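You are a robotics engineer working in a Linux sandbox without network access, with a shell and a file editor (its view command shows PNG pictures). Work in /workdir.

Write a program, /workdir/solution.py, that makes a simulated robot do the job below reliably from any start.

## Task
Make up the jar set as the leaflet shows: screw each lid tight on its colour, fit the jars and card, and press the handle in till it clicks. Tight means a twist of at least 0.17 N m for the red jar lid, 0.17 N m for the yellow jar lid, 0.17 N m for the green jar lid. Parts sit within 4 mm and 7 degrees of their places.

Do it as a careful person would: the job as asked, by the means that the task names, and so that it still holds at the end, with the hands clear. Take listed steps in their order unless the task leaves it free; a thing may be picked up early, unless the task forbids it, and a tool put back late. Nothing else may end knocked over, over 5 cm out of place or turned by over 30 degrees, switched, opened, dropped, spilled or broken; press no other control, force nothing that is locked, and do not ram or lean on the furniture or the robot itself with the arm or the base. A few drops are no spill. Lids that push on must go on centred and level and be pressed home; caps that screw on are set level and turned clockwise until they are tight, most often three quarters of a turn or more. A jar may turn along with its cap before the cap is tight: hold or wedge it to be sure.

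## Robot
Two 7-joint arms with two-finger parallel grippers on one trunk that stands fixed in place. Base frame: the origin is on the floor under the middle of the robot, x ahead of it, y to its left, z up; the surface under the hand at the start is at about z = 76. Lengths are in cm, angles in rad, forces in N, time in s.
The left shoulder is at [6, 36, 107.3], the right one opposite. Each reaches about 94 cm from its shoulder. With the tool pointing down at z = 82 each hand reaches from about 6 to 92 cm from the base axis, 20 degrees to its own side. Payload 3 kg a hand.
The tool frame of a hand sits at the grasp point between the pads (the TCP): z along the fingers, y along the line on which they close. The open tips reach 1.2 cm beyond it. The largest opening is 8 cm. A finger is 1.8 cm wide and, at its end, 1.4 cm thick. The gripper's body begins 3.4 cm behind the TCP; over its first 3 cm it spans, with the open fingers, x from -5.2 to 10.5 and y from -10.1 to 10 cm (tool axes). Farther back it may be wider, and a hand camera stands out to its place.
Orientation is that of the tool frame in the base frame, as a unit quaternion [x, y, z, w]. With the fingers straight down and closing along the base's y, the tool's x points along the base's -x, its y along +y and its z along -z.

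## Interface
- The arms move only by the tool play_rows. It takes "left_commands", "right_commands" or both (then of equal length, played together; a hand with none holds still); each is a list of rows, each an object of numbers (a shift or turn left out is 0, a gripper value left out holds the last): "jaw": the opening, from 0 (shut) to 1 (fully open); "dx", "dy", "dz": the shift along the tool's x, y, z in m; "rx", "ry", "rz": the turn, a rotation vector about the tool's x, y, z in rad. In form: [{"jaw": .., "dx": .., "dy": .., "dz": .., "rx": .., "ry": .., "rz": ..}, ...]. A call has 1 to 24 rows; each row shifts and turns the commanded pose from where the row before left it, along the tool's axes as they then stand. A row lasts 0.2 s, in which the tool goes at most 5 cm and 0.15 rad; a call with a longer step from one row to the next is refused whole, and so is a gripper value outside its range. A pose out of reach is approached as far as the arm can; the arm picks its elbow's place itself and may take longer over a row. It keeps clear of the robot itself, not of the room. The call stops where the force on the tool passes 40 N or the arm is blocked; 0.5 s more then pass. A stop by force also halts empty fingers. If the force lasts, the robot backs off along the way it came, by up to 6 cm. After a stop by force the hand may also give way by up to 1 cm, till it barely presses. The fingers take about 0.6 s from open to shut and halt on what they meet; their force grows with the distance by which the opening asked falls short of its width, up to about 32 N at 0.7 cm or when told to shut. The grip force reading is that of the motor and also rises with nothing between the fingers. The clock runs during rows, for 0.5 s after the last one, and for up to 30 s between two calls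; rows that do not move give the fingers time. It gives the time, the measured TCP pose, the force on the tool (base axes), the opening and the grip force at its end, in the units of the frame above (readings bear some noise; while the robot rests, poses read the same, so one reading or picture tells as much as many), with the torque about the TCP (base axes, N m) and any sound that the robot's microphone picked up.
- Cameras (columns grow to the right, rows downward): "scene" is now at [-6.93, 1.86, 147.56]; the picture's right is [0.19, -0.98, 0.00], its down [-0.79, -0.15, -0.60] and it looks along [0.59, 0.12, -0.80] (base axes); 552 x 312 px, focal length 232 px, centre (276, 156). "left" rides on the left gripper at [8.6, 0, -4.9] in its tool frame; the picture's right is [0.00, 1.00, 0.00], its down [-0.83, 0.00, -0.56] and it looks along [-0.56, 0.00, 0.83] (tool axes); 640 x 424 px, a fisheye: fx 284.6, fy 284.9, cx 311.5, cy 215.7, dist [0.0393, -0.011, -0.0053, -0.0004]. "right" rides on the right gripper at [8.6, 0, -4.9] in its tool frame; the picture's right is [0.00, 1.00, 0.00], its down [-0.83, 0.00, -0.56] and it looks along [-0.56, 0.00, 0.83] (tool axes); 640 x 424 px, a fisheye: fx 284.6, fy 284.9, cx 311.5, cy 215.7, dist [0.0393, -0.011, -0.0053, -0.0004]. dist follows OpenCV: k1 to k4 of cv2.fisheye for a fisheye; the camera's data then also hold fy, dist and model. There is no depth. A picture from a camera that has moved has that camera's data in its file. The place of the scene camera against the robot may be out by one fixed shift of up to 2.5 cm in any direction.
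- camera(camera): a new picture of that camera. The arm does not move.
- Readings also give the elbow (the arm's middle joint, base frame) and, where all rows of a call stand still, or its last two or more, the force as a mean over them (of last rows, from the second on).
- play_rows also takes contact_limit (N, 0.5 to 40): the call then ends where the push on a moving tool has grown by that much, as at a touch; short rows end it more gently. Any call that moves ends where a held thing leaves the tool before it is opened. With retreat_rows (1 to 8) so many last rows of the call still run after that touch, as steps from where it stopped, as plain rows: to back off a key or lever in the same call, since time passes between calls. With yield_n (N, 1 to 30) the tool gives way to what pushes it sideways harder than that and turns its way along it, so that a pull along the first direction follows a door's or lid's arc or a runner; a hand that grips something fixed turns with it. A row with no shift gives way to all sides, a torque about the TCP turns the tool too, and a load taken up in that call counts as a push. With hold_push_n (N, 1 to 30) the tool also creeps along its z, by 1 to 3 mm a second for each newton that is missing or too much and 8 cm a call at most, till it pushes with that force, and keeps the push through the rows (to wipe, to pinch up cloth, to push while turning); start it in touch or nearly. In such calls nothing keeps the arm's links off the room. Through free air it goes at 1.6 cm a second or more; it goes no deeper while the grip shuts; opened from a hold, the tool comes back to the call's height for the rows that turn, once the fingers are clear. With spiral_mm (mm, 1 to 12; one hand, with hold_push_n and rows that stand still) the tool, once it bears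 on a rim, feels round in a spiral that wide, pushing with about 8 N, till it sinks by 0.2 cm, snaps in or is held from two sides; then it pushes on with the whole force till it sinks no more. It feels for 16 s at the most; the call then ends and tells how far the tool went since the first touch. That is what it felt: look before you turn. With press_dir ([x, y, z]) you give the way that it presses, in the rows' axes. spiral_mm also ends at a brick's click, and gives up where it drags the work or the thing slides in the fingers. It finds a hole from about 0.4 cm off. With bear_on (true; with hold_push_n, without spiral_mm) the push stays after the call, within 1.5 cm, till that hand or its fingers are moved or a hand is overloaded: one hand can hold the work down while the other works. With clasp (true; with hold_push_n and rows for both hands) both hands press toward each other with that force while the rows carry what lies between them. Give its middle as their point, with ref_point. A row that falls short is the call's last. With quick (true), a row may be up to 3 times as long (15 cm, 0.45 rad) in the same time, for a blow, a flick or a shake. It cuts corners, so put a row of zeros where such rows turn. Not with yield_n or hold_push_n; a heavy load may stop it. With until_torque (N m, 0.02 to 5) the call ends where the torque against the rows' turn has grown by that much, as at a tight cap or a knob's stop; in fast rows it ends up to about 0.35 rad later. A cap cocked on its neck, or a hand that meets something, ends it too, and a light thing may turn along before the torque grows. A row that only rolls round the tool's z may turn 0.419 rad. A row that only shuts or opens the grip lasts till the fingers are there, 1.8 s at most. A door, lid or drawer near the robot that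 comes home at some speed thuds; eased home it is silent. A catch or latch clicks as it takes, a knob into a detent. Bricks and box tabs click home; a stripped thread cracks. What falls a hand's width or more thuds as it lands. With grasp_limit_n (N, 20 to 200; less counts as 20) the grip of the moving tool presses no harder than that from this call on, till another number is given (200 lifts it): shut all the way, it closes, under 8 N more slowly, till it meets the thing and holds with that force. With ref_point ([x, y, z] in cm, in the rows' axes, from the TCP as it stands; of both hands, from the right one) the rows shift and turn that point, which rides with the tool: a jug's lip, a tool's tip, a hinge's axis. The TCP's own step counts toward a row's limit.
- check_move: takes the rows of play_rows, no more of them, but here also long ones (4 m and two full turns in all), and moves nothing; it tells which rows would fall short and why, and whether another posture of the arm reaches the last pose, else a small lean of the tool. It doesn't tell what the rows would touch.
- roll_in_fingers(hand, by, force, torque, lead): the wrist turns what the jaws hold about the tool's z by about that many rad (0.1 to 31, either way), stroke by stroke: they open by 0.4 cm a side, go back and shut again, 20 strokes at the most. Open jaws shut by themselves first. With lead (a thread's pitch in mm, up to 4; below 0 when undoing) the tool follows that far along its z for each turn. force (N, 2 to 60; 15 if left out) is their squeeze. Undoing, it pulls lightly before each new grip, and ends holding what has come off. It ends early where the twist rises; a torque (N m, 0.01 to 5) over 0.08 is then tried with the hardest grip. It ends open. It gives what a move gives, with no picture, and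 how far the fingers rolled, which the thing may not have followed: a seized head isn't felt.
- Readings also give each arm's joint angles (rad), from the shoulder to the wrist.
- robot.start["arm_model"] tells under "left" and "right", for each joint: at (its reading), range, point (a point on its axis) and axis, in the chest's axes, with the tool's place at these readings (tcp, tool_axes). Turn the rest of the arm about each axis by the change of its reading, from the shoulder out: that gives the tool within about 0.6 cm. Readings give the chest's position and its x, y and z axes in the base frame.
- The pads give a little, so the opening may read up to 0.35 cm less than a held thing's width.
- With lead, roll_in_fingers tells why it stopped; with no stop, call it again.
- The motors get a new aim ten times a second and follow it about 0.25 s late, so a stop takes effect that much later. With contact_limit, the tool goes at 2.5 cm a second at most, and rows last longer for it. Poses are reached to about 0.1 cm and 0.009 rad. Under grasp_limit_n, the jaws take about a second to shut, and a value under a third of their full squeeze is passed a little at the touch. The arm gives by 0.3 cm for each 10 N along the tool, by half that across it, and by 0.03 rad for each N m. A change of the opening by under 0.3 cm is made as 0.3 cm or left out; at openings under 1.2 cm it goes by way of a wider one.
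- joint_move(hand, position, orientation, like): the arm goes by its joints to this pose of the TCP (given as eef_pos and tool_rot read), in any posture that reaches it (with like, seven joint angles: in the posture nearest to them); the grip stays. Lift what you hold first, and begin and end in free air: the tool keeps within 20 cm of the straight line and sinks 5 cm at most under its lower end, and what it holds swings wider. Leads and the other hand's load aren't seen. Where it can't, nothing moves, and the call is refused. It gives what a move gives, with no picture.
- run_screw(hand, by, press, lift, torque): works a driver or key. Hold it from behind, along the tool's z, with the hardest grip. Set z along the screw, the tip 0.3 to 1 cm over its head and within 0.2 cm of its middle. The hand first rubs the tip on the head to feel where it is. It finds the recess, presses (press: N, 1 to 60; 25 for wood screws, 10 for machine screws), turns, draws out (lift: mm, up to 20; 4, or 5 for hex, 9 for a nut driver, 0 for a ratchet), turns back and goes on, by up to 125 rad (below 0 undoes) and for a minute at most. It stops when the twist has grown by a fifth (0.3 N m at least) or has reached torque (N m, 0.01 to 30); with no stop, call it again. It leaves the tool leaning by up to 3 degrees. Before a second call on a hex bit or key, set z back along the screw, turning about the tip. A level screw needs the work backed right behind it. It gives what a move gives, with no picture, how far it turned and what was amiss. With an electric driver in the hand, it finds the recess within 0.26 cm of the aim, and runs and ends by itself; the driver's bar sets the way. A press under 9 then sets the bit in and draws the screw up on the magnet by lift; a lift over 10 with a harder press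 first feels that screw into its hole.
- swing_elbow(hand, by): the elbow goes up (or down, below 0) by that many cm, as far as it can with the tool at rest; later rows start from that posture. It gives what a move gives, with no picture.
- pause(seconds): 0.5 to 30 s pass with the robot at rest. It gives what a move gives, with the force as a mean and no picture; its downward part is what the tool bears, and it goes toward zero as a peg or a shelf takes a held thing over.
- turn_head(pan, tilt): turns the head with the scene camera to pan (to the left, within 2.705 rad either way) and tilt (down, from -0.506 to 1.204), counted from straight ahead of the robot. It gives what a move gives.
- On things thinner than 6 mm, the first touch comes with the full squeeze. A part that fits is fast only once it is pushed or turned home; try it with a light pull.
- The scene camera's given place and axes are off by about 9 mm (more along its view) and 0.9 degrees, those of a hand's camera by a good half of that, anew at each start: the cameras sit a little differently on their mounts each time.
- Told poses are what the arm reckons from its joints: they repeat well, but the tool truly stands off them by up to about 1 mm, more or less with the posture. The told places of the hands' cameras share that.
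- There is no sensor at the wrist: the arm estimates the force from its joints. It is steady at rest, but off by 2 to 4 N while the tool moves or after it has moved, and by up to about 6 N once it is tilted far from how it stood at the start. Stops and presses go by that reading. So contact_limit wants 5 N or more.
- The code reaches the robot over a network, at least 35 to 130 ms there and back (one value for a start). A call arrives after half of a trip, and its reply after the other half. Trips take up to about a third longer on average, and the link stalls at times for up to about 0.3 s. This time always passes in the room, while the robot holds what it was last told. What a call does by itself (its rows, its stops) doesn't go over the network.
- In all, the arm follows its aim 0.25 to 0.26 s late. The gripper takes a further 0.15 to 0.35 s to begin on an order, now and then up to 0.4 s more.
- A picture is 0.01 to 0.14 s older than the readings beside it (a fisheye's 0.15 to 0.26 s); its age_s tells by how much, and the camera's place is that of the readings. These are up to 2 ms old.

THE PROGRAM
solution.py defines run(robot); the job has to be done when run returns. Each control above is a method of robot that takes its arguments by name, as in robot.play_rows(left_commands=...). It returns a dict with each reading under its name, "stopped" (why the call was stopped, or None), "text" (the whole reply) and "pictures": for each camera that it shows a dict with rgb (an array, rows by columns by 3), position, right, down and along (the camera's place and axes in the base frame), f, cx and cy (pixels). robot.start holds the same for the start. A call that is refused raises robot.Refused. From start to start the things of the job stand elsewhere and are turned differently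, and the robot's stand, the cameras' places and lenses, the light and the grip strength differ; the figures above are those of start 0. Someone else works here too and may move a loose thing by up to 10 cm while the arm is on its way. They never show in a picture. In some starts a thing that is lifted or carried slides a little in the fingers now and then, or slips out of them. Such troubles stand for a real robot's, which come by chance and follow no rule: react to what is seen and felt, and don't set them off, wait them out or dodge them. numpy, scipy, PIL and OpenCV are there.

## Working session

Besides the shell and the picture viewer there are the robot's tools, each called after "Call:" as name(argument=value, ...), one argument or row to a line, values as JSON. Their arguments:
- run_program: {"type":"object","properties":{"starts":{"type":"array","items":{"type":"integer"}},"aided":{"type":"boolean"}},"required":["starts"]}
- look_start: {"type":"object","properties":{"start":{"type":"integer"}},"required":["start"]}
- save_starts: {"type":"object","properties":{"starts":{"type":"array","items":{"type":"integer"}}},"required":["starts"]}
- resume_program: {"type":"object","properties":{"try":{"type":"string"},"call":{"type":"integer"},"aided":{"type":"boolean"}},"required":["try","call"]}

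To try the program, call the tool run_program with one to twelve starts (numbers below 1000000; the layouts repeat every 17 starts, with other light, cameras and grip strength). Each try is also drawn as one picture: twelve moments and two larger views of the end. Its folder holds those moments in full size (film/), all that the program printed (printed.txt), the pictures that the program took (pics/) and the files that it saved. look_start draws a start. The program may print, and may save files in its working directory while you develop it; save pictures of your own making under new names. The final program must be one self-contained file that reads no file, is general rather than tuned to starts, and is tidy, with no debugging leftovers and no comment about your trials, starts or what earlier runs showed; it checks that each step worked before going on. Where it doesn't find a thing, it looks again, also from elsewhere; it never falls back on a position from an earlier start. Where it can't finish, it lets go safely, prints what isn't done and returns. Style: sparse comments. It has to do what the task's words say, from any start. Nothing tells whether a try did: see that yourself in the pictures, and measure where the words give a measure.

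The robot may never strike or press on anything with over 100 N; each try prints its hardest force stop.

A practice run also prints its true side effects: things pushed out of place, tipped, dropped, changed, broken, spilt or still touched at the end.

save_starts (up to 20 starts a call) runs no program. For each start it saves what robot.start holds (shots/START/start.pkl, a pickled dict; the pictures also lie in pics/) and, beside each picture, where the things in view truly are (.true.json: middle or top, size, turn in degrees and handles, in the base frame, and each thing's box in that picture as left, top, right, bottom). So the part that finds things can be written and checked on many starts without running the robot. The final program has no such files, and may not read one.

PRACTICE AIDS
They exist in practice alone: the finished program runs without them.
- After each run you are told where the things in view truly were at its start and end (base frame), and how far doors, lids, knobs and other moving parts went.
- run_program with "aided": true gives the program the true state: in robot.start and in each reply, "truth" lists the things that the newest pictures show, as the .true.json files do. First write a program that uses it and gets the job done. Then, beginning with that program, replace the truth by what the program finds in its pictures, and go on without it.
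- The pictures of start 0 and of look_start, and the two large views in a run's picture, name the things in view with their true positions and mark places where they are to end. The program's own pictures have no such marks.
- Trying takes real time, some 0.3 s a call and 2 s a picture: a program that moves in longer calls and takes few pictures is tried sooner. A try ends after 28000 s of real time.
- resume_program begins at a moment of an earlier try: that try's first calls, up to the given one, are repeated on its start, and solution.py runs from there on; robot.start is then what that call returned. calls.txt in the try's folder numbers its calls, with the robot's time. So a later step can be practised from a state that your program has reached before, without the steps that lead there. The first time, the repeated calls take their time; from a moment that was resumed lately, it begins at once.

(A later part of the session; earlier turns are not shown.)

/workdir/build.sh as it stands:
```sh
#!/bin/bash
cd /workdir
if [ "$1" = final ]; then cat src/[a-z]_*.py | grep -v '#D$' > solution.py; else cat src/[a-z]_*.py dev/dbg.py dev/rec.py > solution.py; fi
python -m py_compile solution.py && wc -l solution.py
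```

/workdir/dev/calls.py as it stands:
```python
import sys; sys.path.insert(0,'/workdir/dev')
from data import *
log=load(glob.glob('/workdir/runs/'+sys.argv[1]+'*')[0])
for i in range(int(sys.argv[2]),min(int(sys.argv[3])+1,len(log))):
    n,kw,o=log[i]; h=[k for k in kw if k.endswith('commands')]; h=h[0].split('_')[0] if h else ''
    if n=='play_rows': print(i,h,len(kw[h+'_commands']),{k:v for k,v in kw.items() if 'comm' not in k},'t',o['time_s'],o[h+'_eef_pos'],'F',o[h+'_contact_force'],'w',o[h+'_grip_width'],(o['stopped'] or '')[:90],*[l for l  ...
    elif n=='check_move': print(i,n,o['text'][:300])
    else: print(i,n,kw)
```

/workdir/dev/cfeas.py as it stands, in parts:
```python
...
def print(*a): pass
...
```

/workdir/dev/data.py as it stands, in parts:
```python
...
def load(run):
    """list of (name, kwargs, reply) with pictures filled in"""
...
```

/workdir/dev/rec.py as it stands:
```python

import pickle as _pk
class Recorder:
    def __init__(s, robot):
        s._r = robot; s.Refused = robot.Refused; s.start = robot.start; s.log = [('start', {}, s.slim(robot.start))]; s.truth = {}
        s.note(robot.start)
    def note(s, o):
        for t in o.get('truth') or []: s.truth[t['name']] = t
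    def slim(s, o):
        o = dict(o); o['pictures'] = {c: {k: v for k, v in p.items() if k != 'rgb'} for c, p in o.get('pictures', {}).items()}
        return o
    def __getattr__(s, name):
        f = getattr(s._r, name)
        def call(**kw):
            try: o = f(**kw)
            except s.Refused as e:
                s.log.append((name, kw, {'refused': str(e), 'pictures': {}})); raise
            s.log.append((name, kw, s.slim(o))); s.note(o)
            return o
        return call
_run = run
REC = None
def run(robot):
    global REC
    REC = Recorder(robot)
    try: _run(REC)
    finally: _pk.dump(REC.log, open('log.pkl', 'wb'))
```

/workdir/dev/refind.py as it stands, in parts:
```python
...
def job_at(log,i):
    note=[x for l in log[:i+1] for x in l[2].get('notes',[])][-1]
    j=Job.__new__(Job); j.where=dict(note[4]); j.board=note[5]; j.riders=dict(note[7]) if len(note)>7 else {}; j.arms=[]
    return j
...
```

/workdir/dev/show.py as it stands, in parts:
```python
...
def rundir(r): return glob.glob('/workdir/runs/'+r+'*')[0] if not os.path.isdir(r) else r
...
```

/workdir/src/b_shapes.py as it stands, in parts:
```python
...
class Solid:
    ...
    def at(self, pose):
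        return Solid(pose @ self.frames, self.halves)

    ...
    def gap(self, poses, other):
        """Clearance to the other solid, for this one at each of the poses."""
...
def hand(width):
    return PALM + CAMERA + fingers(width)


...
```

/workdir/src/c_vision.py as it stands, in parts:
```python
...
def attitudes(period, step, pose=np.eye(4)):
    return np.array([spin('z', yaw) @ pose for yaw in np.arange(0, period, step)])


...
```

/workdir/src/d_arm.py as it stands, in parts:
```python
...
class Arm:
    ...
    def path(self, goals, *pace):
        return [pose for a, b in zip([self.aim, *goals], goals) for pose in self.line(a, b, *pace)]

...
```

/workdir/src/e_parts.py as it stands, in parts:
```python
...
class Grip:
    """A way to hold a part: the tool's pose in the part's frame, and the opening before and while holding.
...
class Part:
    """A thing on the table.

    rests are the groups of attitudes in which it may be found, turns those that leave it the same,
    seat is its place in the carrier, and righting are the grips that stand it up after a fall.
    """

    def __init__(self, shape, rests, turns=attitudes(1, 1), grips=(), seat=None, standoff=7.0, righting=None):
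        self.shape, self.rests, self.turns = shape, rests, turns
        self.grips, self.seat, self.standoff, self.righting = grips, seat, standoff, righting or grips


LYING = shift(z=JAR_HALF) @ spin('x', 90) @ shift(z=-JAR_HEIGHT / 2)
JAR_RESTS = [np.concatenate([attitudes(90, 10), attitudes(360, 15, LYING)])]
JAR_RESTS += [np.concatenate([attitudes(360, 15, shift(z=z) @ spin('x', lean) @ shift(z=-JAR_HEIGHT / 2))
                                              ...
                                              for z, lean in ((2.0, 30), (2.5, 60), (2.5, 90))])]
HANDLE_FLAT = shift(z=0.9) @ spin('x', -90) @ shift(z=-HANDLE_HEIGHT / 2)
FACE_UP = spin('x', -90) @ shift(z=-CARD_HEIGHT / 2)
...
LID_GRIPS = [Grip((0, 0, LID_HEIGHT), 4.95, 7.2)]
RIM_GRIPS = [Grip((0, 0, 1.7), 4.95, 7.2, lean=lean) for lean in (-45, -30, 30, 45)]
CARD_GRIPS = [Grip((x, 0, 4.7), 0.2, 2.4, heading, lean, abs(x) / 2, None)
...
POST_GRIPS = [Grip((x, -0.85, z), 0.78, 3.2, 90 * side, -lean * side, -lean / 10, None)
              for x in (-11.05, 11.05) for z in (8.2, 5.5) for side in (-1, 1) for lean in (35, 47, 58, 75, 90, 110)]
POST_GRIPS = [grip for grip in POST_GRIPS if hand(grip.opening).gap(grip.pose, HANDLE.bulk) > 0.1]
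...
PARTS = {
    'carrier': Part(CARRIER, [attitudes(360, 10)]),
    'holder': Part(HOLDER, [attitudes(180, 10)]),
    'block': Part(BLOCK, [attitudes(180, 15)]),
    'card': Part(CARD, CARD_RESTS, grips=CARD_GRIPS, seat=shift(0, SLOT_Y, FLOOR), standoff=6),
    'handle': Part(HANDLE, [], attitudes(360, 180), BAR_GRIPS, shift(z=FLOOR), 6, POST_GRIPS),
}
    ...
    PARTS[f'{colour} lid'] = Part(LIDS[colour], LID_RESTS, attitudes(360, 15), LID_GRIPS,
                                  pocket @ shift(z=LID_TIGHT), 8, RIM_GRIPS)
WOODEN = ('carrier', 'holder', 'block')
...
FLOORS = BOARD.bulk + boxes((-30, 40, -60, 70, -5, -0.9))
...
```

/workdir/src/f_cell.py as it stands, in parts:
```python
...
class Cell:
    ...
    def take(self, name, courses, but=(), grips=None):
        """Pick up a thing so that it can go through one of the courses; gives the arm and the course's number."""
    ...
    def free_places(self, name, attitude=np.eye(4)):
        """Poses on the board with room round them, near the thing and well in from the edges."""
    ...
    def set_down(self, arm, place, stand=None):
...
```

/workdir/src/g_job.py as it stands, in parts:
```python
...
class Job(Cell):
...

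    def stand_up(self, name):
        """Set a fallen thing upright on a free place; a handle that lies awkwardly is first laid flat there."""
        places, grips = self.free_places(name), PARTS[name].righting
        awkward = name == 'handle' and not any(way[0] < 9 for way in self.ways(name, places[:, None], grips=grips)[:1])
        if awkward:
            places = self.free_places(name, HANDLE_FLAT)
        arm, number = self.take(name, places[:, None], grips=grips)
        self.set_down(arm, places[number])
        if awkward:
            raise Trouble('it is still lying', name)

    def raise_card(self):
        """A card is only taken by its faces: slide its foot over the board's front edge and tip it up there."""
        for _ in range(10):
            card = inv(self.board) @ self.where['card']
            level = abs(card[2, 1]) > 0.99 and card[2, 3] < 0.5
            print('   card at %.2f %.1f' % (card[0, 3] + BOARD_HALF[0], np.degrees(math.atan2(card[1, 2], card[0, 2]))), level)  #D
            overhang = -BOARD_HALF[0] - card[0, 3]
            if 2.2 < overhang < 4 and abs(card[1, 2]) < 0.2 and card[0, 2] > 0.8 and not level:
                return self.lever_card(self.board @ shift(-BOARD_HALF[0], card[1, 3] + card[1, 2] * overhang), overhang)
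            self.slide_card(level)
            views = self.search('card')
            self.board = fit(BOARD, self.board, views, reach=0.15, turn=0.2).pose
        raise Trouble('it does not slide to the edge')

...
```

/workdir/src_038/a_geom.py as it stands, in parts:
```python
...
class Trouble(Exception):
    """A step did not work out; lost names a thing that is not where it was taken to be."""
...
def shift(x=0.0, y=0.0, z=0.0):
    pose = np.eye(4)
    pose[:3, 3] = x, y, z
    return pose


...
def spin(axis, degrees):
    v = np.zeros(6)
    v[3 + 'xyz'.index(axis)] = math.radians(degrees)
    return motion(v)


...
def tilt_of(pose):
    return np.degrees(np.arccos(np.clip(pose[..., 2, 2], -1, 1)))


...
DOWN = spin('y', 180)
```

```bash
cd /workdir && cat dev/refind.py | head -30; cat > tmp/w.py <<'EOF'
import sys; sys.path.insert(0,'/workdir/dev')
from refind import *
exec(compile(open('/workdir/src/g_job.py').read(),'g','exec'))
log=load(rundir('043')); nt=log[33][2]['notes'][-1]
j=job_at(log,33); j.where=dict(nt[4]); j.riders=nt[7]
name='red lid'; print(j.where[name].round(2))
part=PARTS[name]; starts=j.where[name]@part.turns; places=j.free_places(name); print(len(places))
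for g in part.righting:
    takes=(starts@g.pose)
    print(tilt_of(takes@DOWN).round(), hand(g.opening).gap(takes,FLOORS.at(j.board)).round(2).max(), hand(g.width+.8).gap(places@g.pose,FLOORS.at(j.board)).round(2).max())
EOF
python tmp/w.py
```

```text
"""refind.py run name call...  : Cell.find on recorded pictures"""
import sys,glob,time; sys.path.insert(0,'/workdir/dev')
from show import *
for f in ('f_cell','g_job'): exec(compile(open(f'/workdir/src/{f}.py').read(), f, 'exec'))
def check(job,tag,*names,seen=None,start=None):
    if seen: print('  ',tag,names[0],'%.2f/%d/%.2f'%(seen.share,seen.count,seen.looks),'tilt %.1f'%tilt_of(seen.pose))
def job_at(log,i):
    note=[x for l in log[:i+1] for x in l[2].get('notes',[])][-1]
    j=Job.__new__(Job); j.where=dict(note[4]); j.board=note[5]; j.riders=dict(note[7]) if len(note)>7 else {}; j.arms=[]
    return j
if __name__=='__main__':
    log=load(rundir(sys.argv[1])); name=sys.argv[2].replace('_',' '); calls=list(map(int,sys.argv[3:]))
    views=[view_at(log,i) for i in calls]; j=job_at(log,calls[0]); t0=time.time()
    near=j.where.get(name)
    if sys.argv[1].startswith('027'):
        j.where['carrier']=flat(63.8,5.9,78.4,-93)@shift(0,.91,-1.5); j.where['holder']=flat(61.6,-26.6,76.9); near=flat(55,-10,80)
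    ok=j.find(name,views,near); print('found',ok,'%.1fs'%(time.time()-t0))
    if ok: s_=j.match(name,views,j.where[name],FREE,False)
    T={}
    for v in views: T.update(v.truth)
    if ok:
        print(j.where[name]); 
        if NAMES[name] in T: print(T[NAMES[name]]['centre'],T[NAMES[name]]['yaw'],T[NAMES[name]]['tilt'],error(name,j.where[name],T))
        save([[draw(v,[(PARTS[name].shape,j.where[name])],crop=True,size=500) for v in views]])
[[ 0.75  0.07 -0.66 52.24]
 [-0.65 -0.07 -0.75 21.12]
 [-0.1   0.99 -0.01 79.46]
 [ 0.    0.    0.    1.  ]]
120
[ 86.  97. 107. 117. 125. 132. 135. 135. 131. 124. 115. 105.  94.  84.  73.  64.  55.  49.  46.  46.  50.  57.  66.  76.] 0.56 -1.85
[ 87.  95. 102. 109. 114. 118. 120. 120. 117. 113. 107. 101.  93.  86.  79.  72.  66.  62.  61.  61.  63.  68.  73.  80.] -0.14 0.21
[ 93.  86.  79.  72.  66.  62.  61.  61.  63.  68.  73.  80.  87.  95. 102. 109. 114. 118. 120. 120. 117. 113. 107. 101.] -3.66 0.21
[ 94.  84.  73.  64.  55.  49.  46.  46.  50.  57.  66.  76.  86.  97. 107. 117. 125. 132. 135. 135. 131. 124. 115. 105.] -1.19 0.22
```

```bash
cd /workdir && python - <<'EOF'
p='src/e_parts.py'; s=open(p).read()
s=s.replace('''    rests are the groups of attitudes in which it may be found, turns those that leave it the same,
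    seat is its place in the carrier, and righting are the grips that stand it up after a fall.
    """

    def __init__(self, shape, rests, turns=attitudes(1, 1), grips=(), seat=None, standoff=7.0, righting=None):
        self.shape, self.rests, self.turns = shape, rests, turns
        self.grips, self.seat, self.standoff, self.righting = grips, seat, standoff, righting or grips
''','''    rests are the groups of attitudes in which it may be found, turns those that leave it the same,
    and seat is its place in the carrier. After a fall it is taken by one of the righting grips;
    halfway is how it is put down where the hand can't turn it upright at once.
    """

    def __init__(self, shape, rests, turns=attitudes(1, 1), grips=(), seat=None, standoff=7.0,
                 righting=None, halfway=None):
        self.shape, self.rests, self.turns = shape, rests, turns
        self.grips, self.seat, self.standoff = grips, seat, standoff
        self.righting, self.halfway = righting or grips, halfway
''')
s=s.replace("RIM_GRIPS = [Grip((0, 0, 1.7), 4.95, 7.2, lean=lean) for lean in (-45, -30, 30, 45)]","RIM_GRIPS = [Grip((0, 0, 0.8), 4.95, 7.2, lean=lean, free=None) for lean in (45, 60, 72)]")
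s=s.replace("HANDLE_FLAT = ","LID_TILTED = shift(z=2) @ spin('y', -30) @ shift(z=-0.8)\nHANDLE_FLAT = ",1)
s=s.replace("6, POST_GRIPS),","6, POST_GRIPS, HANDLE_FLAT),").replace("8, RIM_GRIPS)","8, RIM_GRIPS, LID_TILTED)")
open(p,'w').write(s)
p='src/g_job.py'; s=open(p).read()
a=s.index("    def stand_up"); b=s.index("    def raise_card")
s=s[:a]+'''    def stand_up(self, name):
        """Set a fallen thing upright on a free place, or halfway there if it lies awkwardly."""
        part, places = PARTS[name], self.free_places(name)
        ways = self.ways(name, places[:, None], grips=part.righting)
        awkward = part.halfway is not None and not (ways and ways[0][0] < 9)
        if awkward:
            places = self.free_places(name, part.halfway)
        arm, number = self.take(name, places[:, None], grips=part.righting)
        self.set_down(arm, places[number])
        if awkward:
            raise Trouble('it had fallen over', name)

'''+s[b:]
open(p,'w').write(s)
EOF
./exp.sh ex12
```

```text
1914 solution.py
```

Call:
resume_program(
  try="041_start302",
  call=594,
  aided=true,
)

```text
start 302: the program ran to its end; ended at 1251 s after 174 calls; force stops 0; side effects: none; picture: runs/044_start302/film.png
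truly, at the start (base frame, cm): wooden jar carrier middle [63.6, 6.0, 78.4], turned -90.0 degrees; red sweet jar middle [72.2, 22.8, 80.5], turned 105.0 degrees; yellow sweet jar middle [52.4, 4.4, 80.5], turned 157.0 degrees; green sweet jar middle [44.1, 25.7, 80.2], turned -77.0 degrees; whale card middle [70.0, -15.0, 79.7], turned -90.0 degrees; red jar lid middle [44.1, 0.0, 77.3], turned -133.0 degrees; yellow jar lid middle [47.5, 13.7, 77.7], turned 39.0 degrees; green jar lid middle [49.0, -8.1, 77.7], turned 7.0 degrees; carrying handle middle [61.5, -26.5, 83.8], turned 0.0 degrees; gift with a red bow middle [86.0, 35.7, 85.9], turned -89.0 degrees; handle holder middle [61.5, -26.5, 77.9], turned 0.0 degrees; maroon gift middle [86.1, 35.9, 79.2], turned -91.0 degrees; beige work board middle [60.5, 6.0, 76.4], turned -90.0 degrees; slotted block middle [70.0, -15.0, 77.7], turned -90.0 degrees; leaflet middle [87.5, 1.0, 89.3], turned -90.0 degrees
truly, at the end (base frame, cm): wooden jar carrier middle [63.4, 6.1, 78.4], turned -94.0 degrees; red sweet jar middle [64.8, 12.7, 81.3], turned 84.0 degrees; yellow sweet jar middle [64.4, 6.1, 81.3], turned 175.0 degrees; green sweet jar middle [63.9, -0.5, 81.3], turned -97.0 degrees; whale card middle [70.0, -15.0, 79.7], turned -90.0 degrees; red jar lid middle [64.8, 12.7, 84.5], turned -20.0 degrees; yellow jar lid middle [64.4, 6.1, 84.5], turned -43.0 degrees; green jar lid middle [63.9, -0.5, 84.5], turned -69.0 degrees; carrying handle middle [61.5, -26.5, 83.8], turned 0.0 degrees; beige work board middle [60.6, 6.0, 76.4], turned -90.0 degrees; leaflet middle [87.5, 1.0, 89.3], turned -90.0 degrees; slotted block middle [70.0, -15.0, 77.7], turned -90.0 degrees; gift with a red bow middle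 [86.0, 35.7, 85.9], turned -89.0 degrees; maroon gift middle [86.1, 35.9, 79.2], turned -91.0 degrees; handle holder middle [61.5, -26.5, 77.9], turned 0.0 degrees
[54] red lid: it had fallen over
[174] True
```

```bash
cd /workdir && grep -v screw runs/044_start302/debug.txt | cut -c1-150 | awk 'NR>14' | grep -v refit | grep -v found; python dev/calls.py 044 34 56 | cut -c1-160
```

```text
[39]    way red lid left 1.4 grip 1 twist 130 105
[42]    confirm red lid was (0.01 -0.03 0.00 0.0 0.0) fit (0.10 0.09 0.00 0.0 0.0) sh 0.73 n 19 lk 0.89
[45]    hollow 0.032
[54] red lid: it had fallen over
[70]    confirm red lid was (10.70 -14.85 6.85 0.0 0.0) fit (10.68 -14.73 6.75 0.0 0.3) sh 0.47 n 34 lk 0.25
[70]    confirm red lid was (10.70 -14.85 7.45 0.0 0.0) fit (10.25 -15.13 7.12 0.0 4.3) sh 0.51 n 40 lk 0.27
[73]    way red lid left 0.9 grip 0 twist 20 20
[76]    confirm red lid was (-0.01 -0.03 0.00 0.0 0.0) fit (0.04 -0.02 0.00 0.0 0.0) sh 1.00 n 30 lk 0.91
[79]    hollow 0.007
[82]    confirm carrier was (-0.03 -0.07 -0.00 0.1 0.0) fit (-0.04 0.03 -0.00 0.0 0.0) sh 0.89 n 120 lk 0.66
[82]    load red lid was (-0.04 -0.05 -0.09 0.0 0.0) fit (-0.04 0.05 0.15 0.0 0.1) sh 0.91 n 20 lk 0.00
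[85]    load red lid was (0.03 -0.05 0.17 0.0 0.3) fit (-0.01 -0.00 0.09 0.0 0.4) sh 0.95 n 21 lk 0.00
[85]    confirm carrier was (-0.04 0.03 -0.00 0.0 0.0) fit (-0.05 0.00 -0.00 -0.2 0.0) sh 0.81 n 95 lk 0.61
[85]    confirm carrier was (-0.04 0.03 -0.00 0.0 0.0) fit (-0.05 0.01 -0.00 -0.2 0.0) sh 0.84 n 222 lk 0.68
[88]    short 0.06 (0, 0) 
[174]    confirm carrier was (0.15 -0.09 -0.00 1.8 0.0) fit (0.01 0.11 -0.00 -0.1 0.0) sh 0.85 n 116 lk 0.61
[174]    confirm red lid was (-0.10 -0.17 0.05 0.0 0.0) fit (-0.01 -0.03 0.06 0.0 0.0) sh 0.96 n 23 lk 0.84
[174] True
34 right 24 {} t 1054.7 [35.94, -45.89, 108.03] F [1.4, -3.1, 0.3] w 7.96 
35 right 1 {} t 1055.4 [35.93, -45.89, 108.03] F [2.0, -4.1, 0.5] w 7.96 
36 pause {'seconds': 0.5}
37 joint_move {'hand': 'right', 'position': [36.0, -46.0, 108.0], 'orientation': [0.0, 1.0, 0.0, 6.123233995736766e-17], 'like': [0.15, -0.243, 0.129, 2.262, 0.
38 pause {'seconds': 0.5}
39 check_move every row is in reach
40 left 13 {} t 1066.9 [49.02, 17.48, 86.36] F [0.3, 0.0, 1.1] w 7.2 
41 pause {'seconds': 0.5}
42 camera {'camera': 'left'}
43 left 3 {} t 1069.3 [50.38, 19.24, 82.84] F [-2.9, -0.9, 0.2] w 7.2 
44 left 4 {'contact_limit': 9} t 1071.4 [51.79, 20.62, 79.42] F [-1.2, -0.2, -0.4] w 7.2 
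45 left 1 {} t 1073.1 [51.78, 20.61, 79.41] F [-1.1, -0.2, -0.4] w 5.0 
46 left 16 {} t 1076.9 [53.53, 26.88, 81.4] F [0.2, 1.6, 2.7] w 5.0 
47 pause {'seconds': 0.5}
48 camera {'camera': 'left'}
49 left 1 {} t 1078.8 [53.5, 26.85, 81.43] F [0.3, 0.8, 1.7] w 5.0 
50 pause {'seconds': 0.5}
51 left 23 {'contact_limit': 7} t 1083.9 [53.57, 26.93, 78.57] F [2.7, 1.0, -0.1] w 5.0 stopped in row 17 (left hand): the force on the tool changed by as much 
52 left 1 {} t 1084.9 [53.58, 26.93, 78.57] F [2.6, 1.0, 0.0] w 6.2 
53 left 4 {} t 1086.2 [54.74, 29.03, 82.88] F [0.9, 1.4, 0.8] w 6.2 
54 pause {'seconds': 0.5}
55 pause {'seconds': 0.5}
56 left 1 {} t 1089.7 [54.74, 29.04, 82.85] F [0.8, 1.5, 0.8] w 7.2 
```

```bash
cd /workdir && cp -r src src_044 && ./build.sh && awk 'length>120 && !/#D$/' src/*.py | head
```

```text
1896 solution.py
```

Call:
run_program(
  starts=[212,408,409,410,411,412,413,414,415,416,417,418],
  aided=true,
)

```text
start 212: the program ran to its end; ended at 674 s after 464 calls; force stops 0; side effects: none; picture: runs/045_start212/film.png
truly, at the start (base frame, cm): wooden jar carrier middle [73.0, 4.7, 78.4], turned -90.0 degrees; red sweet jar middle [69.9, 37.7, 80.5], turned 18.0 degrees; yellow sweet jar middle [75.5, 25.5, 80.5], turned 175.0 degrees; green sweet jar middle [63.5, 16.7, 80.5], turned -85.0 degrees; whale card middle [79.4, -16.3, 79.7], turned -90.0 degrees; red jar lid middle [56.7, -19.9, 77.7], turned 1.0 degrees; yellow jar lid middle [56.3, 4.3, 77.7], turned 113.0 degrees; green jar lid middle [62.5, -7.5, 77.7], turned 91.0 degrees; carrying handle middle [70.9, -27.8, 83.8], turned 0.0 degrees; handle holder middle [70.9, -27.8, 77.9], turned 0.0 degrees; slotted block middle [79.4, -16.3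, 77.7], turned -90.0 degrees; beige work board middle [69.9, 4.7, 76.4], turned -90.0 degrees
truly, at the end (base frame, cm): wooden jar carrier middle [73.2, 4.9, 78.4], turned -98.0 degrees; red sweet jar middle [75.1, 11.3, 81.3], turned -11.0 degrees; yellow sweet jar middle [74.1, 4.8, 81.3], turned 80.0 degrees; green sweet jar middle [73.2, -1.8, 81.3], turned -102.0 degrees; whale card middle [69.7, 5.4, 80.0], turned -98.0 degrees; red jar lid middle [75.1, 11.3, 84.5], turned -74.0 degrees; yellow jar lid middle [74.1, 4.8, 84.5], turned 30.0 degrees; green jar lid middle [73.2, -1.8, 84.5], turned 60.0 degrees; carrying handle middle [74.1, 4.7, 84.1], turned 82.0 degrees
truly, parts that move: upper blank right front tab turns from 90 (shut) to 0 (open) degrees: -0 at the start, -0 to -0 on the way, -0 at the end
[464] The set is made up.

start 408: the program ran to its end; ended at 666 s after 458 calls; force stops 0; side effects: none; picture: runs/045_start408/film.png
truly, at the start (base frame, cm): wooden jar carrier middle [53.3, 7.9, 78.4], turned -90.0 degrees; red sweet jar middle [52.3, 28.0, 80.5], turned -107.0 degrees; yellow sweet jar middle [42.7, 1.1, 80.5], turned 119.0 degrees; green sweet jar middle [36.5, 39.6, 80.5], turned -97.0 degrees; whale card middle [59.8, -13.1, 79.7], turned -90.0 degrees; red jar lid middle [52.0, -12.6, 77.7], turned 91.0 degrees; yellow jar lid middle [41.6, 9.5, 77.7], turned 118.0 degrees; green jar lid middle [34.5, -5.5, 77.4], turned 179.0 degrees; carrying handle middle [51.3, -24.6, 83.8], turned 0.0 degrees; handle holder middle [51.3, -24.6, 77.9], turned 0.0 degrees; slotted block middle [59.8, -13.1, 77.7], turned -90.0 degrees; gift with a red bow middle [76.0, 35.7, 85.9], turned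 -89.0 degrees; maroon gift middle [76.1, 35.9, 79.2], turned -91.0 degrees; beige work board middle [50.3, 7.9, 76.4], turned -90.0 degrees; leaflet middle [76.5, -0.9, 89.3], turned -89.0 degrees
truly, at the end (base frame, cm): wooden jar carrier middle [53.4, 8.0, 78.4], turned -94.0 degrees; red sweet jar middle [54.8, 14.5, 81.3], turned -97.0 degrees; yellow sweet jar middle [54.3, 7.9, 81.3], turned 84.0 degrees; green sweet jar middle [53.8, 1.3, 81.3], turned 174.0 degrees; whale card middle [49.7, 8.4, 80.0], turned -94.0 degrees; red jar lid middle [54.8, 14.5, 84.5], turned 94.0 degrees; yellow jar lid middle [54.3, 7.9, 84.5], turned 14.0 degrees; green jar lid middle [53.8, 1.3, 84.5], turned 79.0 degrees; carrying handle middle [54.3, 7.9, 84.1], turned 86.0 degrees; handle holder middle [51.3, -24.6, 77.9], turned 0.0 degrees
[458] The set is made up.

start 409: the program ran to its end; ended at 704 s after 477 calls; force stops 0; side effects: none; picture: runs/045_start409/film.png
truly, at the start (base frame, cm): wooden jar carrier middle [67.8, 21.8, 78.4], turned -179.0 degrees; red sweet jar middle [80.7, 44.9, 80.5], turned 110.0 degrees; yellow sweet jar middle [72.0, 4.4, 80.5], turned 155.0 degrees; green sweet jar middle [82.1, 34.8, 80.5], turned -31.0 degrees; whale card middle [80.0, -10.0, 79.7], turned -90.0 degrees; red jar lid middle [55.1, -13.2, 77.5], turned 148.0 degrees; yellow jar lid middle [58.2, -1.1, 77.7], turned -179.0 degrees; green jar lid middle [54.5, 10.2, 77.4], turned -57.0 degrees; carrying handle middle [71.5, -21.5, 83.8], turned 0.0 degrees; handle holder middle [71.5, -21.5, 77.9], turned 0.0 degrees; slotted block middle [80.0, -10.0, 77.7], turned -90.0 degrees
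truly, at the end (base frame, cm): wooden jar carrier middle [64.2, 17.7, 78.4], turned -121.0 degrees; red sweet jar middle [68.4, 22.8, 81.3], turned 148.0 degrees; yellow sweet jar middle [65.0, 17.2, 81.3], turned -116.0 degrees; green sweet jar middle [61.6, 11.5, 81.3], turned 56.0 degrees; whale card middle [61.2, 19.5, 80.0], turned -121.0 degrees; red jar lid middle [68.4, 22.8, 84.5], turned 175.0 degrees; yellow jar lid middle [65.0, 17.2, 84.5], turned -174.0 degrees; green jar lid middle [61.6, 11.5, 84.5], turned -69.0 degrees; carrying handle middle [65.0, 17.2, 84.1], turned 59.0 degrees
truly, parts that move: upper blank front wall turns from 90 (shut) to 0 (open) degrees: 0 at the start, 0 to 0 on the way, 0 at the end; upper blank right front tab turns from 90 (shut) to 0 (open) degrees: -0 at the start, -0 to -0 on the way, -0 at the end
[477] The set is made up.

start 410: the program ran to its end; ended at 710 s after 483 calls; force stops 0; side effects: none; picture: runs/045_start410/film.png
truly, at the start (base frame, cm): wooden jar carrier middle [68.7, 9.3, 78.4], turned -90.0 degrees; red sweet jar middle [66.9, 33.0, 80.5], turned -155.0 degrees; yellow sweet jar middle [52.9, 27.6, 80.5], turned -63.0 degrees; green sweet jar middle [76.5, 33.8, 80.5], turned -63.0 degrees; whale card middle [75.1, -11.8, 79.7], turned -90.0 degrees; red jar lid middle [57.1, 3.5, 77.7], turned -50.0 degrees; yellow jar lid middle [49.4, 2.7, 77.3], turned -6.0 degrees; green jar lid middle [50.3, -14.9, 77.5], turned -86.0 degrees; carrying handle middle [66.6, -23.2, 83.8], turned 0.0 degrees; handle holder middle [66.6, -23.2, 77.9], turned 0.0 degrees; slotted block middle [75.1, -11.8, 77.7], turned -90.0 degrees; beige work board middle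 [65.6, 9.3, 76.4], turned -90.0 degrees; gift with a red bow middle [91.0, 40.7, 85.9], turned -89.0 degrees; maroon gift middle [91.1, 40.9, 79.2], turned -91.0 degrees; leaflet middle [91.8, 4.8, 89.3], turned -89.0 degrees
truly, at the end (base frame, cm): wooden jar carrier middle [67.6, 9.6, 78.4], turned -104.0 degrees; red sweet jar middle [70.1, 15.8, 81.3], turned 163.0 degrees; yellow sweet jar middle [68.5, 9.5, 81.3], turned -106.0 degrees; green sweet jar middle [66.8, 3.1, 81.3], turned 164.0 degrees; whale card middle [64.2, 10.4, 80.0], turned -104.0 degrees; red jar lid middle [70.1, 15.8, 84.5], turned -165.0 degrees; yellow jar lid middle [68.5, 9.5, 84.5], turned -108.0 degrees; green jar lid middle [66.8, 3.1, 84.5], turned 160.0 degrees; carrying handle middle [68.5, 9.4, 84.1], turned 76.0 degrees
[35] red jar: the red jar is not where it was seen
[483] The set is made up.

start 411: the program ran to its end; ended at 663 s after 460 calls; force stops 0; side effects: none; picture: runs/045_start411/film.png
truly, at the start (base frame, cm): wooden jar carrier middle [46.0, 17.8, 78.4], turned 167.0 degrees; red sweet jar middle [37.4, 40.8, 80.5], turned 87.0 degrees; yellow sweet jar middle [42.4, 33.2, 80.5], turned 75.0 degrees; green sweet jar middle [57.9, 40.2, 80.5], turned 50.0 degrees; whale card middle [59.1, -3.7, 79.7], turned -90.0 degrees; red jar lid middle [34.3, 1.4, 77.5], turned 42.0 degrees; yellow jar lid middle [55.7, 29.3, 77.7], turned 32.0 degrees; green jar lid middle [46.7, -0.2, 77.7], turned -101.0 degrees; carrying handle middle [50.5, -15.1, 83.8], turned 0.0 degrees; slotted block middle [59.1, -3.7, 77.7], turned -90.0 degrees; handle holder middle [50.5, -15.1, 77.9], turned 0.0 degrees; beige work board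 middle [49.8, 17.4, 76.4], turned -90.0 degrees; gift with a red bow middle [76.0, 45.7, 85.9], turned -89.0 degrees; leaflet middle [76.3, 11.7, 89.3], turned -89.0 degrees; maroon gift middle [76.1, 45.9, 79.2], turned -90.0 degrees
truly, at the end (base frame, cm): wooden jar carrier middle [45.6, 17.3, 78.4], turned 158.0 degrees; red sweet jar middle [51.4, 13.9, 81.3], turned 65.0 degrees; yellow sweet jar middle [45.2, 16.4, 81.3], turned 66.0 degrees; green sweet jar middle [39.1, 18.9, 81.3], turned -25.0 degrees; whale card middle [46.9, 20.5, 80.0], turned 158.0 degrees; red jar lid middle [51.4, 13.9, 84.5], turned -1.0 degrees; yellow jar lid middle [45.2, 16.4, 84.5], turned -83.0 degrees; green jar lid middle [39.1, 18.9, 84.5], turned 172.0 degrees; carrying handle middle [45.2, 16.4, 84.1], turned -22.0 degrees; beige work board middle [49.8, 17.3, 76.4], turned -90.0 degrees
truly, parts that move: upper blank right front tab turns from 90 (shut) to 0 (open) degrees: -0 at the start, -0 to -0 on the way, -0 at the end
[460] The set is made up.

start 412: the program ran to its end; ended at 789 s after 550 calls; force stops 0; side effects: none; picture: runs/045_start412/film.png
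truly, at the start (base frame, cm): wooden jar carrier middle [68.1, 15.6, 78.4], turned -89.0 degrees; red sweet jar middle [64.4, 45.6, 80.5], turned 16.0 degrees; yellow sweet jar middle [52.0, 9.7, 80.5], turned 101.0 degrees; green sweet jar middle [53.6, 25.9, 80.5], turned 74.0 degrees; whale card middle [74.9, -5.2, 79.7], turned -89.0 degrees; red jar lid middle [53.4, -9.0, 77.7], turned 98.0 degrees; yellow jar lid middle [68.5, -1.9, 77.7], turned 13.0 degrees; green jar lid middle [59.2, -1.4, 77.7], turned -71.0 degrees; carrying handle middle [66.6, -16.9, 83.8], turned 1.0 degrees; handle holder middle [66.6, -16.9, 77.9], turned 1.0 degrees; beige work board middle [65.0, 15.6, 76.4], turned -89.0 degrees; slotted block middle [74.9, -5.2, 77.7], turned -89.0 degrees; gift with a red bow middle [91.0, 45.7, 85.9], turned -89.0 degrees; leaflet middle [91.5, 11.1, 89.3], turned -90.0 degrees
truly, at the end (base frame, cm): wooden jar carrier middle [67.7, 15.9, 78.4], turned -96.0 degrees; red sweet jar middle [69.3, 22.4, 81.3], turned -8.0 degrees; yellow sweet jar middle [68.6, 15.8, 81.3], turned 83.0 degrees; green sweet jar middle [68.0, 9.3, 81.3], turned -98.0 degrees; whale card middle [64.1, 16.3, 80.0], turned -96.0 degrees; red jar lid middle [69.3, 22.4, 84.5], turned 37.0 degrees; yellow jar lid middle [68.6, 15.8, 84.5], turned -85.0 degrees; green jar lid middle [68.0, 9.3, 84.5], turned -147.0 degrees; carrying handle middle [68.7, 15.8, 84.1], turned 84.0 degrees
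truly, parts that move: upper blank right front tab turns from 90 (shut) to 0 (open) degrees: -0 at the start, -0 to -0 on the way, -0 at the end
[61] yellow jar: it slipped from the fingers
[115] green jar: it slipped from the fingers
[137] green jar: it slipped from the fingers
[159] green jar: it slipped from the fingers
[550] The set is made up.

start 413: the program ran to its end; ended at 725 s after 503 calls; force stops 0; side effects: none; picture: runs/045_start413/film.png
truly, at the start (base frame, cm): wooden jar carrier middle [69.9, 16.9, 78.4], turned -5.0 degrees; red sweet jar middle [60.9, 58.8, 78.5], turned -156.0 degrees; yellow sweet jar middle [62.8, 29.3, 80.5], turned 36.0 degrees; green sweet jar middle [76.9, 34.2, 80.5], turned -138.0 degrees; whale card middle [80.0, -5.0, 79.7], turned -90.0 degrees; red jar lid middle [60.0, 5.4, 77.7], turned 175.0 degrees; yellow jar lid middle [68.9, 0.0, 77.7], turned 36.0 degrees; green jar lid middle [54.5, -8.4, 77.4], turned 35.0 degrees; carrying handle middle [71.5, -16.5, 83.8], turned 0.0 degrees; handle holder middle [71.5, -16.5, 77.9], turned 0.0 degrees; slotted block middle [80.0, -5.0, 77.7], turned -90.0 degrees; beige work board middle [70.5, 16.0, 76.4], turned -90.0 degrees
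truly, at the end (base frame, cm): wooden jar carrier middle [67.2, 13.1, 78.4], turned -8.0 degrees; red sweet jar middle [60.8, 15.0, 81.3], turned 80.0 degrees; yellow sweet jar middle [67.2, 14.0, 81.3], turned 81.0 degrees; green sweet jar middle [73.8, 13.1, 81.3], turned 170.0 degrees; whale card middle [66.6, 9.5, 80.0], turned -8.0 degrees; red jar lid middle [60.8, 15.0, 84.5], turned 90.0 degrees; yellow jar lid middle [67.2, 14.0, 84.5], turned -32.0 degrees; green jar lid middle [73.8, 13.1, 84.5], turned -19.0 degrees; carrying handle middle [67.3, 14.0, 84.1], turned -8.0 degrees
truly, parts that move: upper blank right front tab turns from 90 (shut) to 0 (open) degrees: -0 at the start, -0 to -0 on the way, -0 at the end
[503] The set is made up.

start 414: the program ran to its end; ended at 639 s after 450 calls; force stops 0; side effects: none; picture: runs/045_start414/film.png
truly, at the start (base frame, cm): wooden jar carrier middle [51.0, 10.4, 78.4], turned -11.0 degrees; red sweet jar middle [54.2, 30.3, 80.5], turned -97.0 degrees; yellow sweet jar middle [64.4, 35.2, 80.5], turned 125.0 degrees; green sweet jar middle [60.8, 49.9, 80.5], turned -168.0 degrees; whale card middle [64.7, -7.9, 79.7], turned -90.0 degrees; red jar lid middle [46.1, -12.2, 77.7], turned 92.0 degrees; yellow jar lid middle [39.4, -2.4, 77.4], turned -66.0 degrees; green jar lid middle [51.7, -0.9, 77.7], turned 87.0 degrees; carrying handle middle [56.1, -19.3, 83.8], turned 0.0 degrees; handle holder middle [56.1, -19.3, 77.9], turned 0.0 degrees; beige work board middle [55.3, 13.2, 76.4], turned -90.0 degrees; slotted block middle [64.7, -7.9, 77.7], turned -90.0 degrees
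truly, at the end (base frame, cm): wooden jar carrier middle [50.9, 9.8, 78.4], turned -19.0 degrees; red sweet jar middle [44.9, 12.9, 81.3], turned -111.0 degrees; yellow sweet jar middle [51.2, 10.8, 81.3], turned 68.0 degrees; green sweet jar middle [57.4, 8.5, 81.3], turned 157.0 degrees; whale card middle [49.6, 6.4, 80.0], turned -19.0 degrees; red jar lid middle [44.9, 12.9, 84.5], turned 122.0 degrees; yellow jar lid middle [51.2, 10.8, 84.5], turned -142.0 degrees; green jar lid middle [57.4, 8.5, 84.5], turned -26.0 degrees; carrying handle middle [51.2, 10.7, 84.1], turned -19.0 degrees
truly, parts that move: upper blank right front tab turns from 90 (shut) to 0 (open) degrees: -0 at the start, -0 to -0 on the way, -0 at the end; lower blank right front tab turns from 90 (shut) to 0 (open) degrees: -0 at the start, -0 to -0 on the way, -0 at the end; upper blank front wall turns from 90 (shut) to 0 (open) degrees: 0 at the start, 0 to 0 on the way, 0 at the end
[450] The set is made up.

start 415: the program ran to its end; ended at 712 s after 482 calls; force stops 0; side effects: none; picture: runs/045_start415/film.png
truly, at the start (base frame, cm): wooden jar carrier middle [56.3, 13.9, 78.4], turned 90.0 degrees; red sweet jar middle [52.8, 40.8, 80.5], turned -45.0 degrees; yellow sweet jar middle [38.7, 22.8, 80.1], turned -117.0 degrees; green sweet jar middle [43.2, 35.3, 80.5], turned -37.0 degrees; whale card middle [65.0, -15.0, 79.7], turned -90.0 degrees; red jar lid middle [55.6, -15.0, 77.7], turned 26.0 degrees; yellow jar lid middle [41.7, 12.3, 77.7], turned 132.0 degrees; green jar lid middle [47.2, -1.4, 77.7], turned -167.0 degrees; carrying handle middle [56.5, -26.5, 83.8], turned 0.0 degrees; handle holder middle [56.5,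 -26.5, 77.9], turned 0.0 degrees; slotted block middle [65.0, -15.0, 77.7], turned -90.0 degrees; beige work board middle [55.5, 6.0, 76.4], turned -90.0 degrees; gift with a red bow middle [81.0, 35.7, 85.9], turned -89.0 degrees; leaflet middle [82.1, 2.8, 89.3], turned -92.0 degrees; maroon gift middle [81.1, 35.9, 79.2], turned -91.0 degrees
truly, at the end (base frame, cm): wooden jar carrier middle [56.3, 17.7, 78.4], turned 58.0 degrees; red sweet jar middle [51.9, 12.6, 81.3], turned -124.0 degrees; yellow sweet jar middle [55.5, 18.2, 81.3], turned -128.0 degrees; green sweet jar middle [58.9, 23.8, 81.3], turned -125.0 degrees; whale card middle [59.3, 15.7, 80.0], turned 58.0 degrees; red jar lid middle [51.9, 12.6, 84.5], turned -92.0 degrees; yellow jar lid middle [55.5, 18.2, 84.5], turned 13.0 degrees; green jar lid middle [58.9, 23.8, 84.5], turned 113.0 degrees; carrying handle middle [55.5, 18.2, 84.1], turned 58.0 degrees; handle holder middle [56.5, -26.5, 77.9], turned 0.0 degrees
truly, parts that move: upper blank right front tab turns from 90 (shut) to 0 (open) degrees: -0 at the start, -0 to -0 on the way, -0 at the end; lower blank right front tab turns from 90 (shut) to 0 (open) degrees: -0 at the start, -0 to -0 on the way, -0 at the end
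[482] The set is made up.

start 416: the program ran to its end; ended at 687 s after 464 calls; force stops 0; side effects: none; picture: runs/045_start416/film.png
truly, at the start (base frame, cm): wooden jar carrier middle [73.0, 4.7, 78.4], turned -90.0 degrees; red sweet jar middle [69.9, 37.7, 80.5], turned 18.0 degrees; yellow sweet jar middle [75.5, 25.5, 80.5], turned 175.0 degrees; green sweet jar middle [63.5, 16.7, 80.5], turned -85.0 degrees; whale card middle [79.4, -16.3, 79.7], turned -90.0 degrees; red jar lid middle [56.7, -19.9, 77.7], turned 1.0 degrees; yellow jar lid middle [56.3, 4.3, 77.7], turned 113.0 degrees; green jar lid middle [62.5, -7.5, 77.7], turned 91.0 degrees; carrying handle middle [70.9, -27.8, 83.8], turned 0.0 degrees; handle holder middle [70.9, -27.8, 77.9], turned 0.0 degrees; slotted block middle [79.4, -16.3, 77.7], turned -90.0 degrees; beige work board middle [69.9, 4.7, 76.4], turned -90.0 degrees; gift with a red bow middle [96.0, 35.7, 85.9], turned -89.0 degrees; leaflet middle [97.3, 4.3, 89.3], turned -93.0 degrees
truly, at the end (base frame, cm): wooden jar carrier middle [73.0, 5.1, 78.4], turned -92.0 degrees; red sweet jar middle [74.2, 11.7, 81.3], turned -4.0 degrees; yellow sweet jar middle [74.0, 5.2, 81.3], turned 86.0 degrees; green sweet jar middle [73.8, -1.4, 81.3], turned 176.0 degrees; whale card middle [69.5, 5.4, 80.0], turned -92.0 degrees; red jar lid middle [74.2, 11.7, 84.5], turned -68.0 degrees; yellow jar lid middle [74.0, 5.2, 84.5], turned 34.0 degrees; green jar lid middle [73.8, -1.4, 84.5], turned 59.0 degrees; carrying handle middle [74.0, 5.1, 84.1], turned 88.0 degrees
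truly, parts that move: upper blank right front tab turns from 90 (shut) to 0 (open) degrees: -0 at the start, -0 to -0 on the way, -0 at the end
[464] The set is made up.

start 417: the program ran to its end; ended at 712 s after 464 calls; force stops 0; side effects: none; picture: runs/045_start417/film.png
truly, at the start (base frame, cm): wooden jar carrier middle [73.4, 6.2, 78.4], turned -91.0 degrees; red sweet jar middle [59.0, 13.0, 80.5], turned 8.0 degrees; yellow sweet jar middle [59.0, 39.2, 80.5], turned -65.0 degrees; green sweet jar middle [82.0, 39.1, 80.5], turned -157.0 degrees; whale card middle [79.6, -14.9, 79.7], turned -91.0 degrees; red jar lid middle [54.6, -1.6, 77.4], turned 18.0 degrees; yellow jar lid middle [64.6, -1.4, 77.7], turned 97.0 degrees; green jar lid middle [60.9, -12.9, 77.7], turned -125.0 degrees; carrying handle middle [71.0, -26.3, 83.8], turned -1.0 degrees; handle holder middle [71.0, -26.3, 77.9], turned -1.0 degrees; slotted block middle [79.6, -14.9, 77.7], turned -91.0 degrees
truly, at the end (base frame, cm): wooden jar carrier middle [70.8, 6.1, 78.4], turned -90.0 degrees; red sweet jar middle [71.8, 12.7, 81.3], turned -6.0 degrees; yellow sweet jar middle [71.7, 6.1, 81.3], turned -93.0 degrees; green sweet jar middle [71.7, -0.5, 81.3], turned 86.0 degrees; whale card middle [67.2, 6.1, 80.0], turned -90.0 degrees; red jar lid middle [71.8, 12.7, 84.5], turned -85.0 degrees; yellow jar lid middle [71.7, 6.1, 84.5], turned -41.0 degrees; green jar lid middle [71.7, -0.5, 84.5], turned 152.0 degrees; carrying handle middle [71.8, 6.1, 84.1], turned 90.0 degrees
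truly, parts that move: upper blank right front tab turns from 90 (shut) to 0 (open) degrees: -0 at the start, -0 to -0 on the way, -0 at the end; lower blank right front tab turns from 90 (shut) to 0 (open) degrees: -0 at the start, -0 to -0 on the way, -0 at the end
[464] The set is made up.

start 418: the program ran to its end; ended at 706 s after 476 calls; force stops 0; side effects: none; picture: runs/045_start418/film.png
truly, at the start (base frame, cm): wooden jar carrier middle [61.4, 6.4, 78.4], turned -180.0 degrees; red sweet jar middle [68.6, 28.7, 80.5], turned -157.0 degrees; yellow sweet jar middle [44.6, 28.6, 80.3], turned 143.0 degrees; green sweet jar middle [52.9, 47.2, 80.5], turned 164.0 degrees; whale card middle [70.0, -10.0, 79.7], turned -90.0 degrees; red jar lid middle [47.6, -5.9, 77.7], turned -39.0 degrees; yellow jar lid middle [43.9, 3.9, 77.3], turned 13.0 degrees; green jar lid middle [60.5, -12.5, 77.7], turned 35.0 degrees; carrying handle middle [61.5, -21.5, 83.8], turned 0.0 degrees; handle holder middle [61.5, -21.5, 77.9], turned 0.0 degrees; slotted block middle [70.0, -10.0, 77.7], turned -90.0 degrees; beige work board middle [60.5, 11.0, 76.4], turned -90.0 degrees
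truly, at the end (base frame, cm): wooden jar carrier middle [61.3, 6.2, 78.4], turned 175.0 degrees; red sweet jar middle [67.8, 4.7, 81.3], turned 173.0 degrees; yellow sweet jar middle [61.2, 5.3, 81.3], turned 84.0 degrees; green sweet jar middle [54.6, 5.7, 81.3], turned 173.0 degrees; whale card middle [61.5, 9.6, 80.0], turned 175.0 degrees; red jar lid middle [67.8, 4.7, 84.5], turned -99.0 degrees; yellow jar lid middle [61.2, 5.3, 84.5], turned -82.0 degrees; green jar lid middle [54.6, 5.7, 84.5], turned 106.0 degrees; carrying handle middle [61.3, 5.2, 84.1], turned -5.0 degrees
[427] card: it does not sit in its place
[476] The set is made up.
```

```bash
cd /workdir && ls tmp/*leaf* runs/*/*leaf* *.png 2>/dev/null | head; ls start0/pics; python dev/brief.py 045 | cut -c1-200 | head -60
```

```text
000_left.json
000_left.png
000_right.json
000_right.png
000_scene.json
000_scene.png
== 045_start212
   [32] red jar L 1.4 g0 0.03
   [54] yellow jar L 1.5 g0 -0.05
   [76] green jar L 2.6 g0 0.03
   [98] red lid L 1.6 g0 -0.07 tight@466 F12 max-early 0.24 [0.28 0.29 0.33 0.46 0.44 0.62 0.60]
   [199] yellow lid L 1.2 g0 0.05 tight@464 F9 max-early 0.40 [0.13 0.01 0.14 0.13 0.25 0.97 0.91]
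   [302] green lid R 1.8 g0 0.08 tight@463 F10 max-early 0.10 [-0.01 -0.04 0.03 0.15 0.29 0.53 0.59]
   [400] card R 1.0 g12 0.47
   [435] handle R 3.8 g1 0.27 <pressed 15 0.26> <pressed 25 0.15 heard: snap> !![464] The set is made up.!!
== 045_start408
   [32] red jar L 1.1 g0 -0.01
   [54] yellow jar L 0.8 g0 0.01
   [76] green jar L 0.9 g0 0.03
   [98] red lid L 1.1 g0 -0.07 tight@459 F11 max-early 0.20 [0.07 0.29 0.29 0.22 0.21 0.39 0.56]
   [193] yellow lid L 0.7 g0 -0.06 tight@469 F11 max-early 0.11 [0.16 0.16 0.15 0.11 0.13 0.51 0.77]
   [292] green lid L 0.9 g0 -0.03 tight@461 F10 max-early 0.01 [-0.10 0.08 0.15 0.18 0.23 0.38 0.54]
   [391] card L 0.8 g0 0.44
   [428] handle R 0.9 g0 -0.06 <pressed 15 -0.18 heard: snap> !![458] The set is made up.!!
== 045_start409
   [32] red jar L 1.4 g0 0.03
   [54] yellow jar L 1.1 g0 0.02
   [76] green jar L 2.1 g13 -0.03
   [98] red lid L 1.2 g0 0.01 tight@461 F11 max-early 0.00 [0.11 0.09 0.16 0.11 0.00 0.38 0.47]
   [194] yellow lid L 1.3 g0 -0.10 tight@462 F12 max-early 0.02 [0.02 -0.05 -0.03 -0.06 0.00 0.75 0.87]
   [293] green lid L 1.8 g0 -0.00 tight@464 F12 max-early 0.00 [0.01 0.06 0.10 0.01 0.25 0.43 0.49] <drag -0.0 left [-3. -4.] -285>
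   [412] card R 4.1 g12 0.48
   [449] handle R 3.1 g1 0.14 <pressed 15 0.02 heard: snap> !![477] The set is made up.!!
== 045_start410
   [32] red jar L 1.4 g0 !![35] red jar: the red jar is not where it was seen!! <refound red jar (-0.05 0.10 0.05 0.4 0.0)>
   [49] red jar L 1.0 g0 0.00
   [71] yellow jar L 1.1 g0 -0.11
   [93] green jar L 2.2 g19 0.03
   [115] red lid L 1.0 g0 -0.09 tight@475 F12 max-early 0.19 [0.34 0.44 0.68 0.47 0.52 0.53 0.67]
   [218] yellow lid L 1.5 g0 0.01 tight@459 F10 max-early 0.22 [0.12 0.36 0.31 0.33 0.33 0.65 0.61]
   [312] green lid L 1.2 g0 -0.02 tight@464 F11 max-early 0.18 [0.18 0.39 0.39 0.37 0.38 0.33 0.72]
   [414] card R 1.4 g12 0.96 0.48
   [453] handle R 2.3 g1 0.11 <pressed 15 0.01 heard: snap> !![483] The set is made up.!!
== 045_start411
   [32] red jar L 1.0 g0 0.00
   [54] yellow jar L 0.6 g0 -0.01
   [76] green jar L 0.6 g18 0.02
   [98] red lid L 1.5 g0 -0.08 tight@470 F10 max-early 0.21 [0.07 0.05 0.20 0.22 0.61 0.57 0.62]
   [197] yellow lid L 0.8 g0 -0.04 tight@468 F10 max-early 0.17 [0.27 0.23 0.10 0.17 0.65 0.58 0.63]
   [297] green lid L 0.7 g0 -0.07 tight@466 F13 max-early 0.15 [0.00 0.10 0.22 0.32 0.59 0.67 0.44]
   [396] card L 2.9 g0 0.45
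   [432] handle L 1.0 g0 0.12 <pressed 15 0.00 heard: snap> !![460] The set is made up.!!
== 045_start412
   [32] red jar L 1.2 g0 0.01
   [54] yellow jar L 1.0 g0 !![61] yellow jar: it slipped from the fingers!! <refound yellow jar (0.02 0.05 -0.04 0.7 1.0)>
   [76] yellow jar L 1.0 g0 1.52 1.68 -0.08
   [108] green jar L 1.1 g0 !![115] green jar: it slipped from the fingers!! <refound green jar (0.02 -0.04 0.05 1.0 0.0)>
   [130] green jar L 1.3 g0 !![137] green jar: it slipped from the fingers!! <refound green jar (-0.08 -0.02 0.05 1.1 0.0)>
   [152] green jar L 1.3 g0 !![159] green jar: it slipped from the fingers!! <refound green jar (0.06 0.06 0.05 0.3 0.0)>
   [170] green jar L 1.5 g0 -0.01
   [192] red lid L 0.9 g0 -0.08 tight@461 F11 max-early 0.43 [0.28 0.31 0.27 0.53 0.51 0.79 1.02]
   [285] yellow lid L 1.0 g0 0.03 tight@460 F13 max-early 0.36 [0.28 0.35 0.49 0.48 0.46 0.89 1.17]
   [382] green lid L 1.0 g0 -0.07 tight@466 F11 max-early 0.35 [0.11 0.41 0.43 0.41 0.48 0.56 0.84]
   [485] card R 2.2 g12 0.51
   [522] handle L 3.7 g2 0.15 <pressed 15 0.02 heard: snap> !![550] The set is made up.!!
== 045_start413
```

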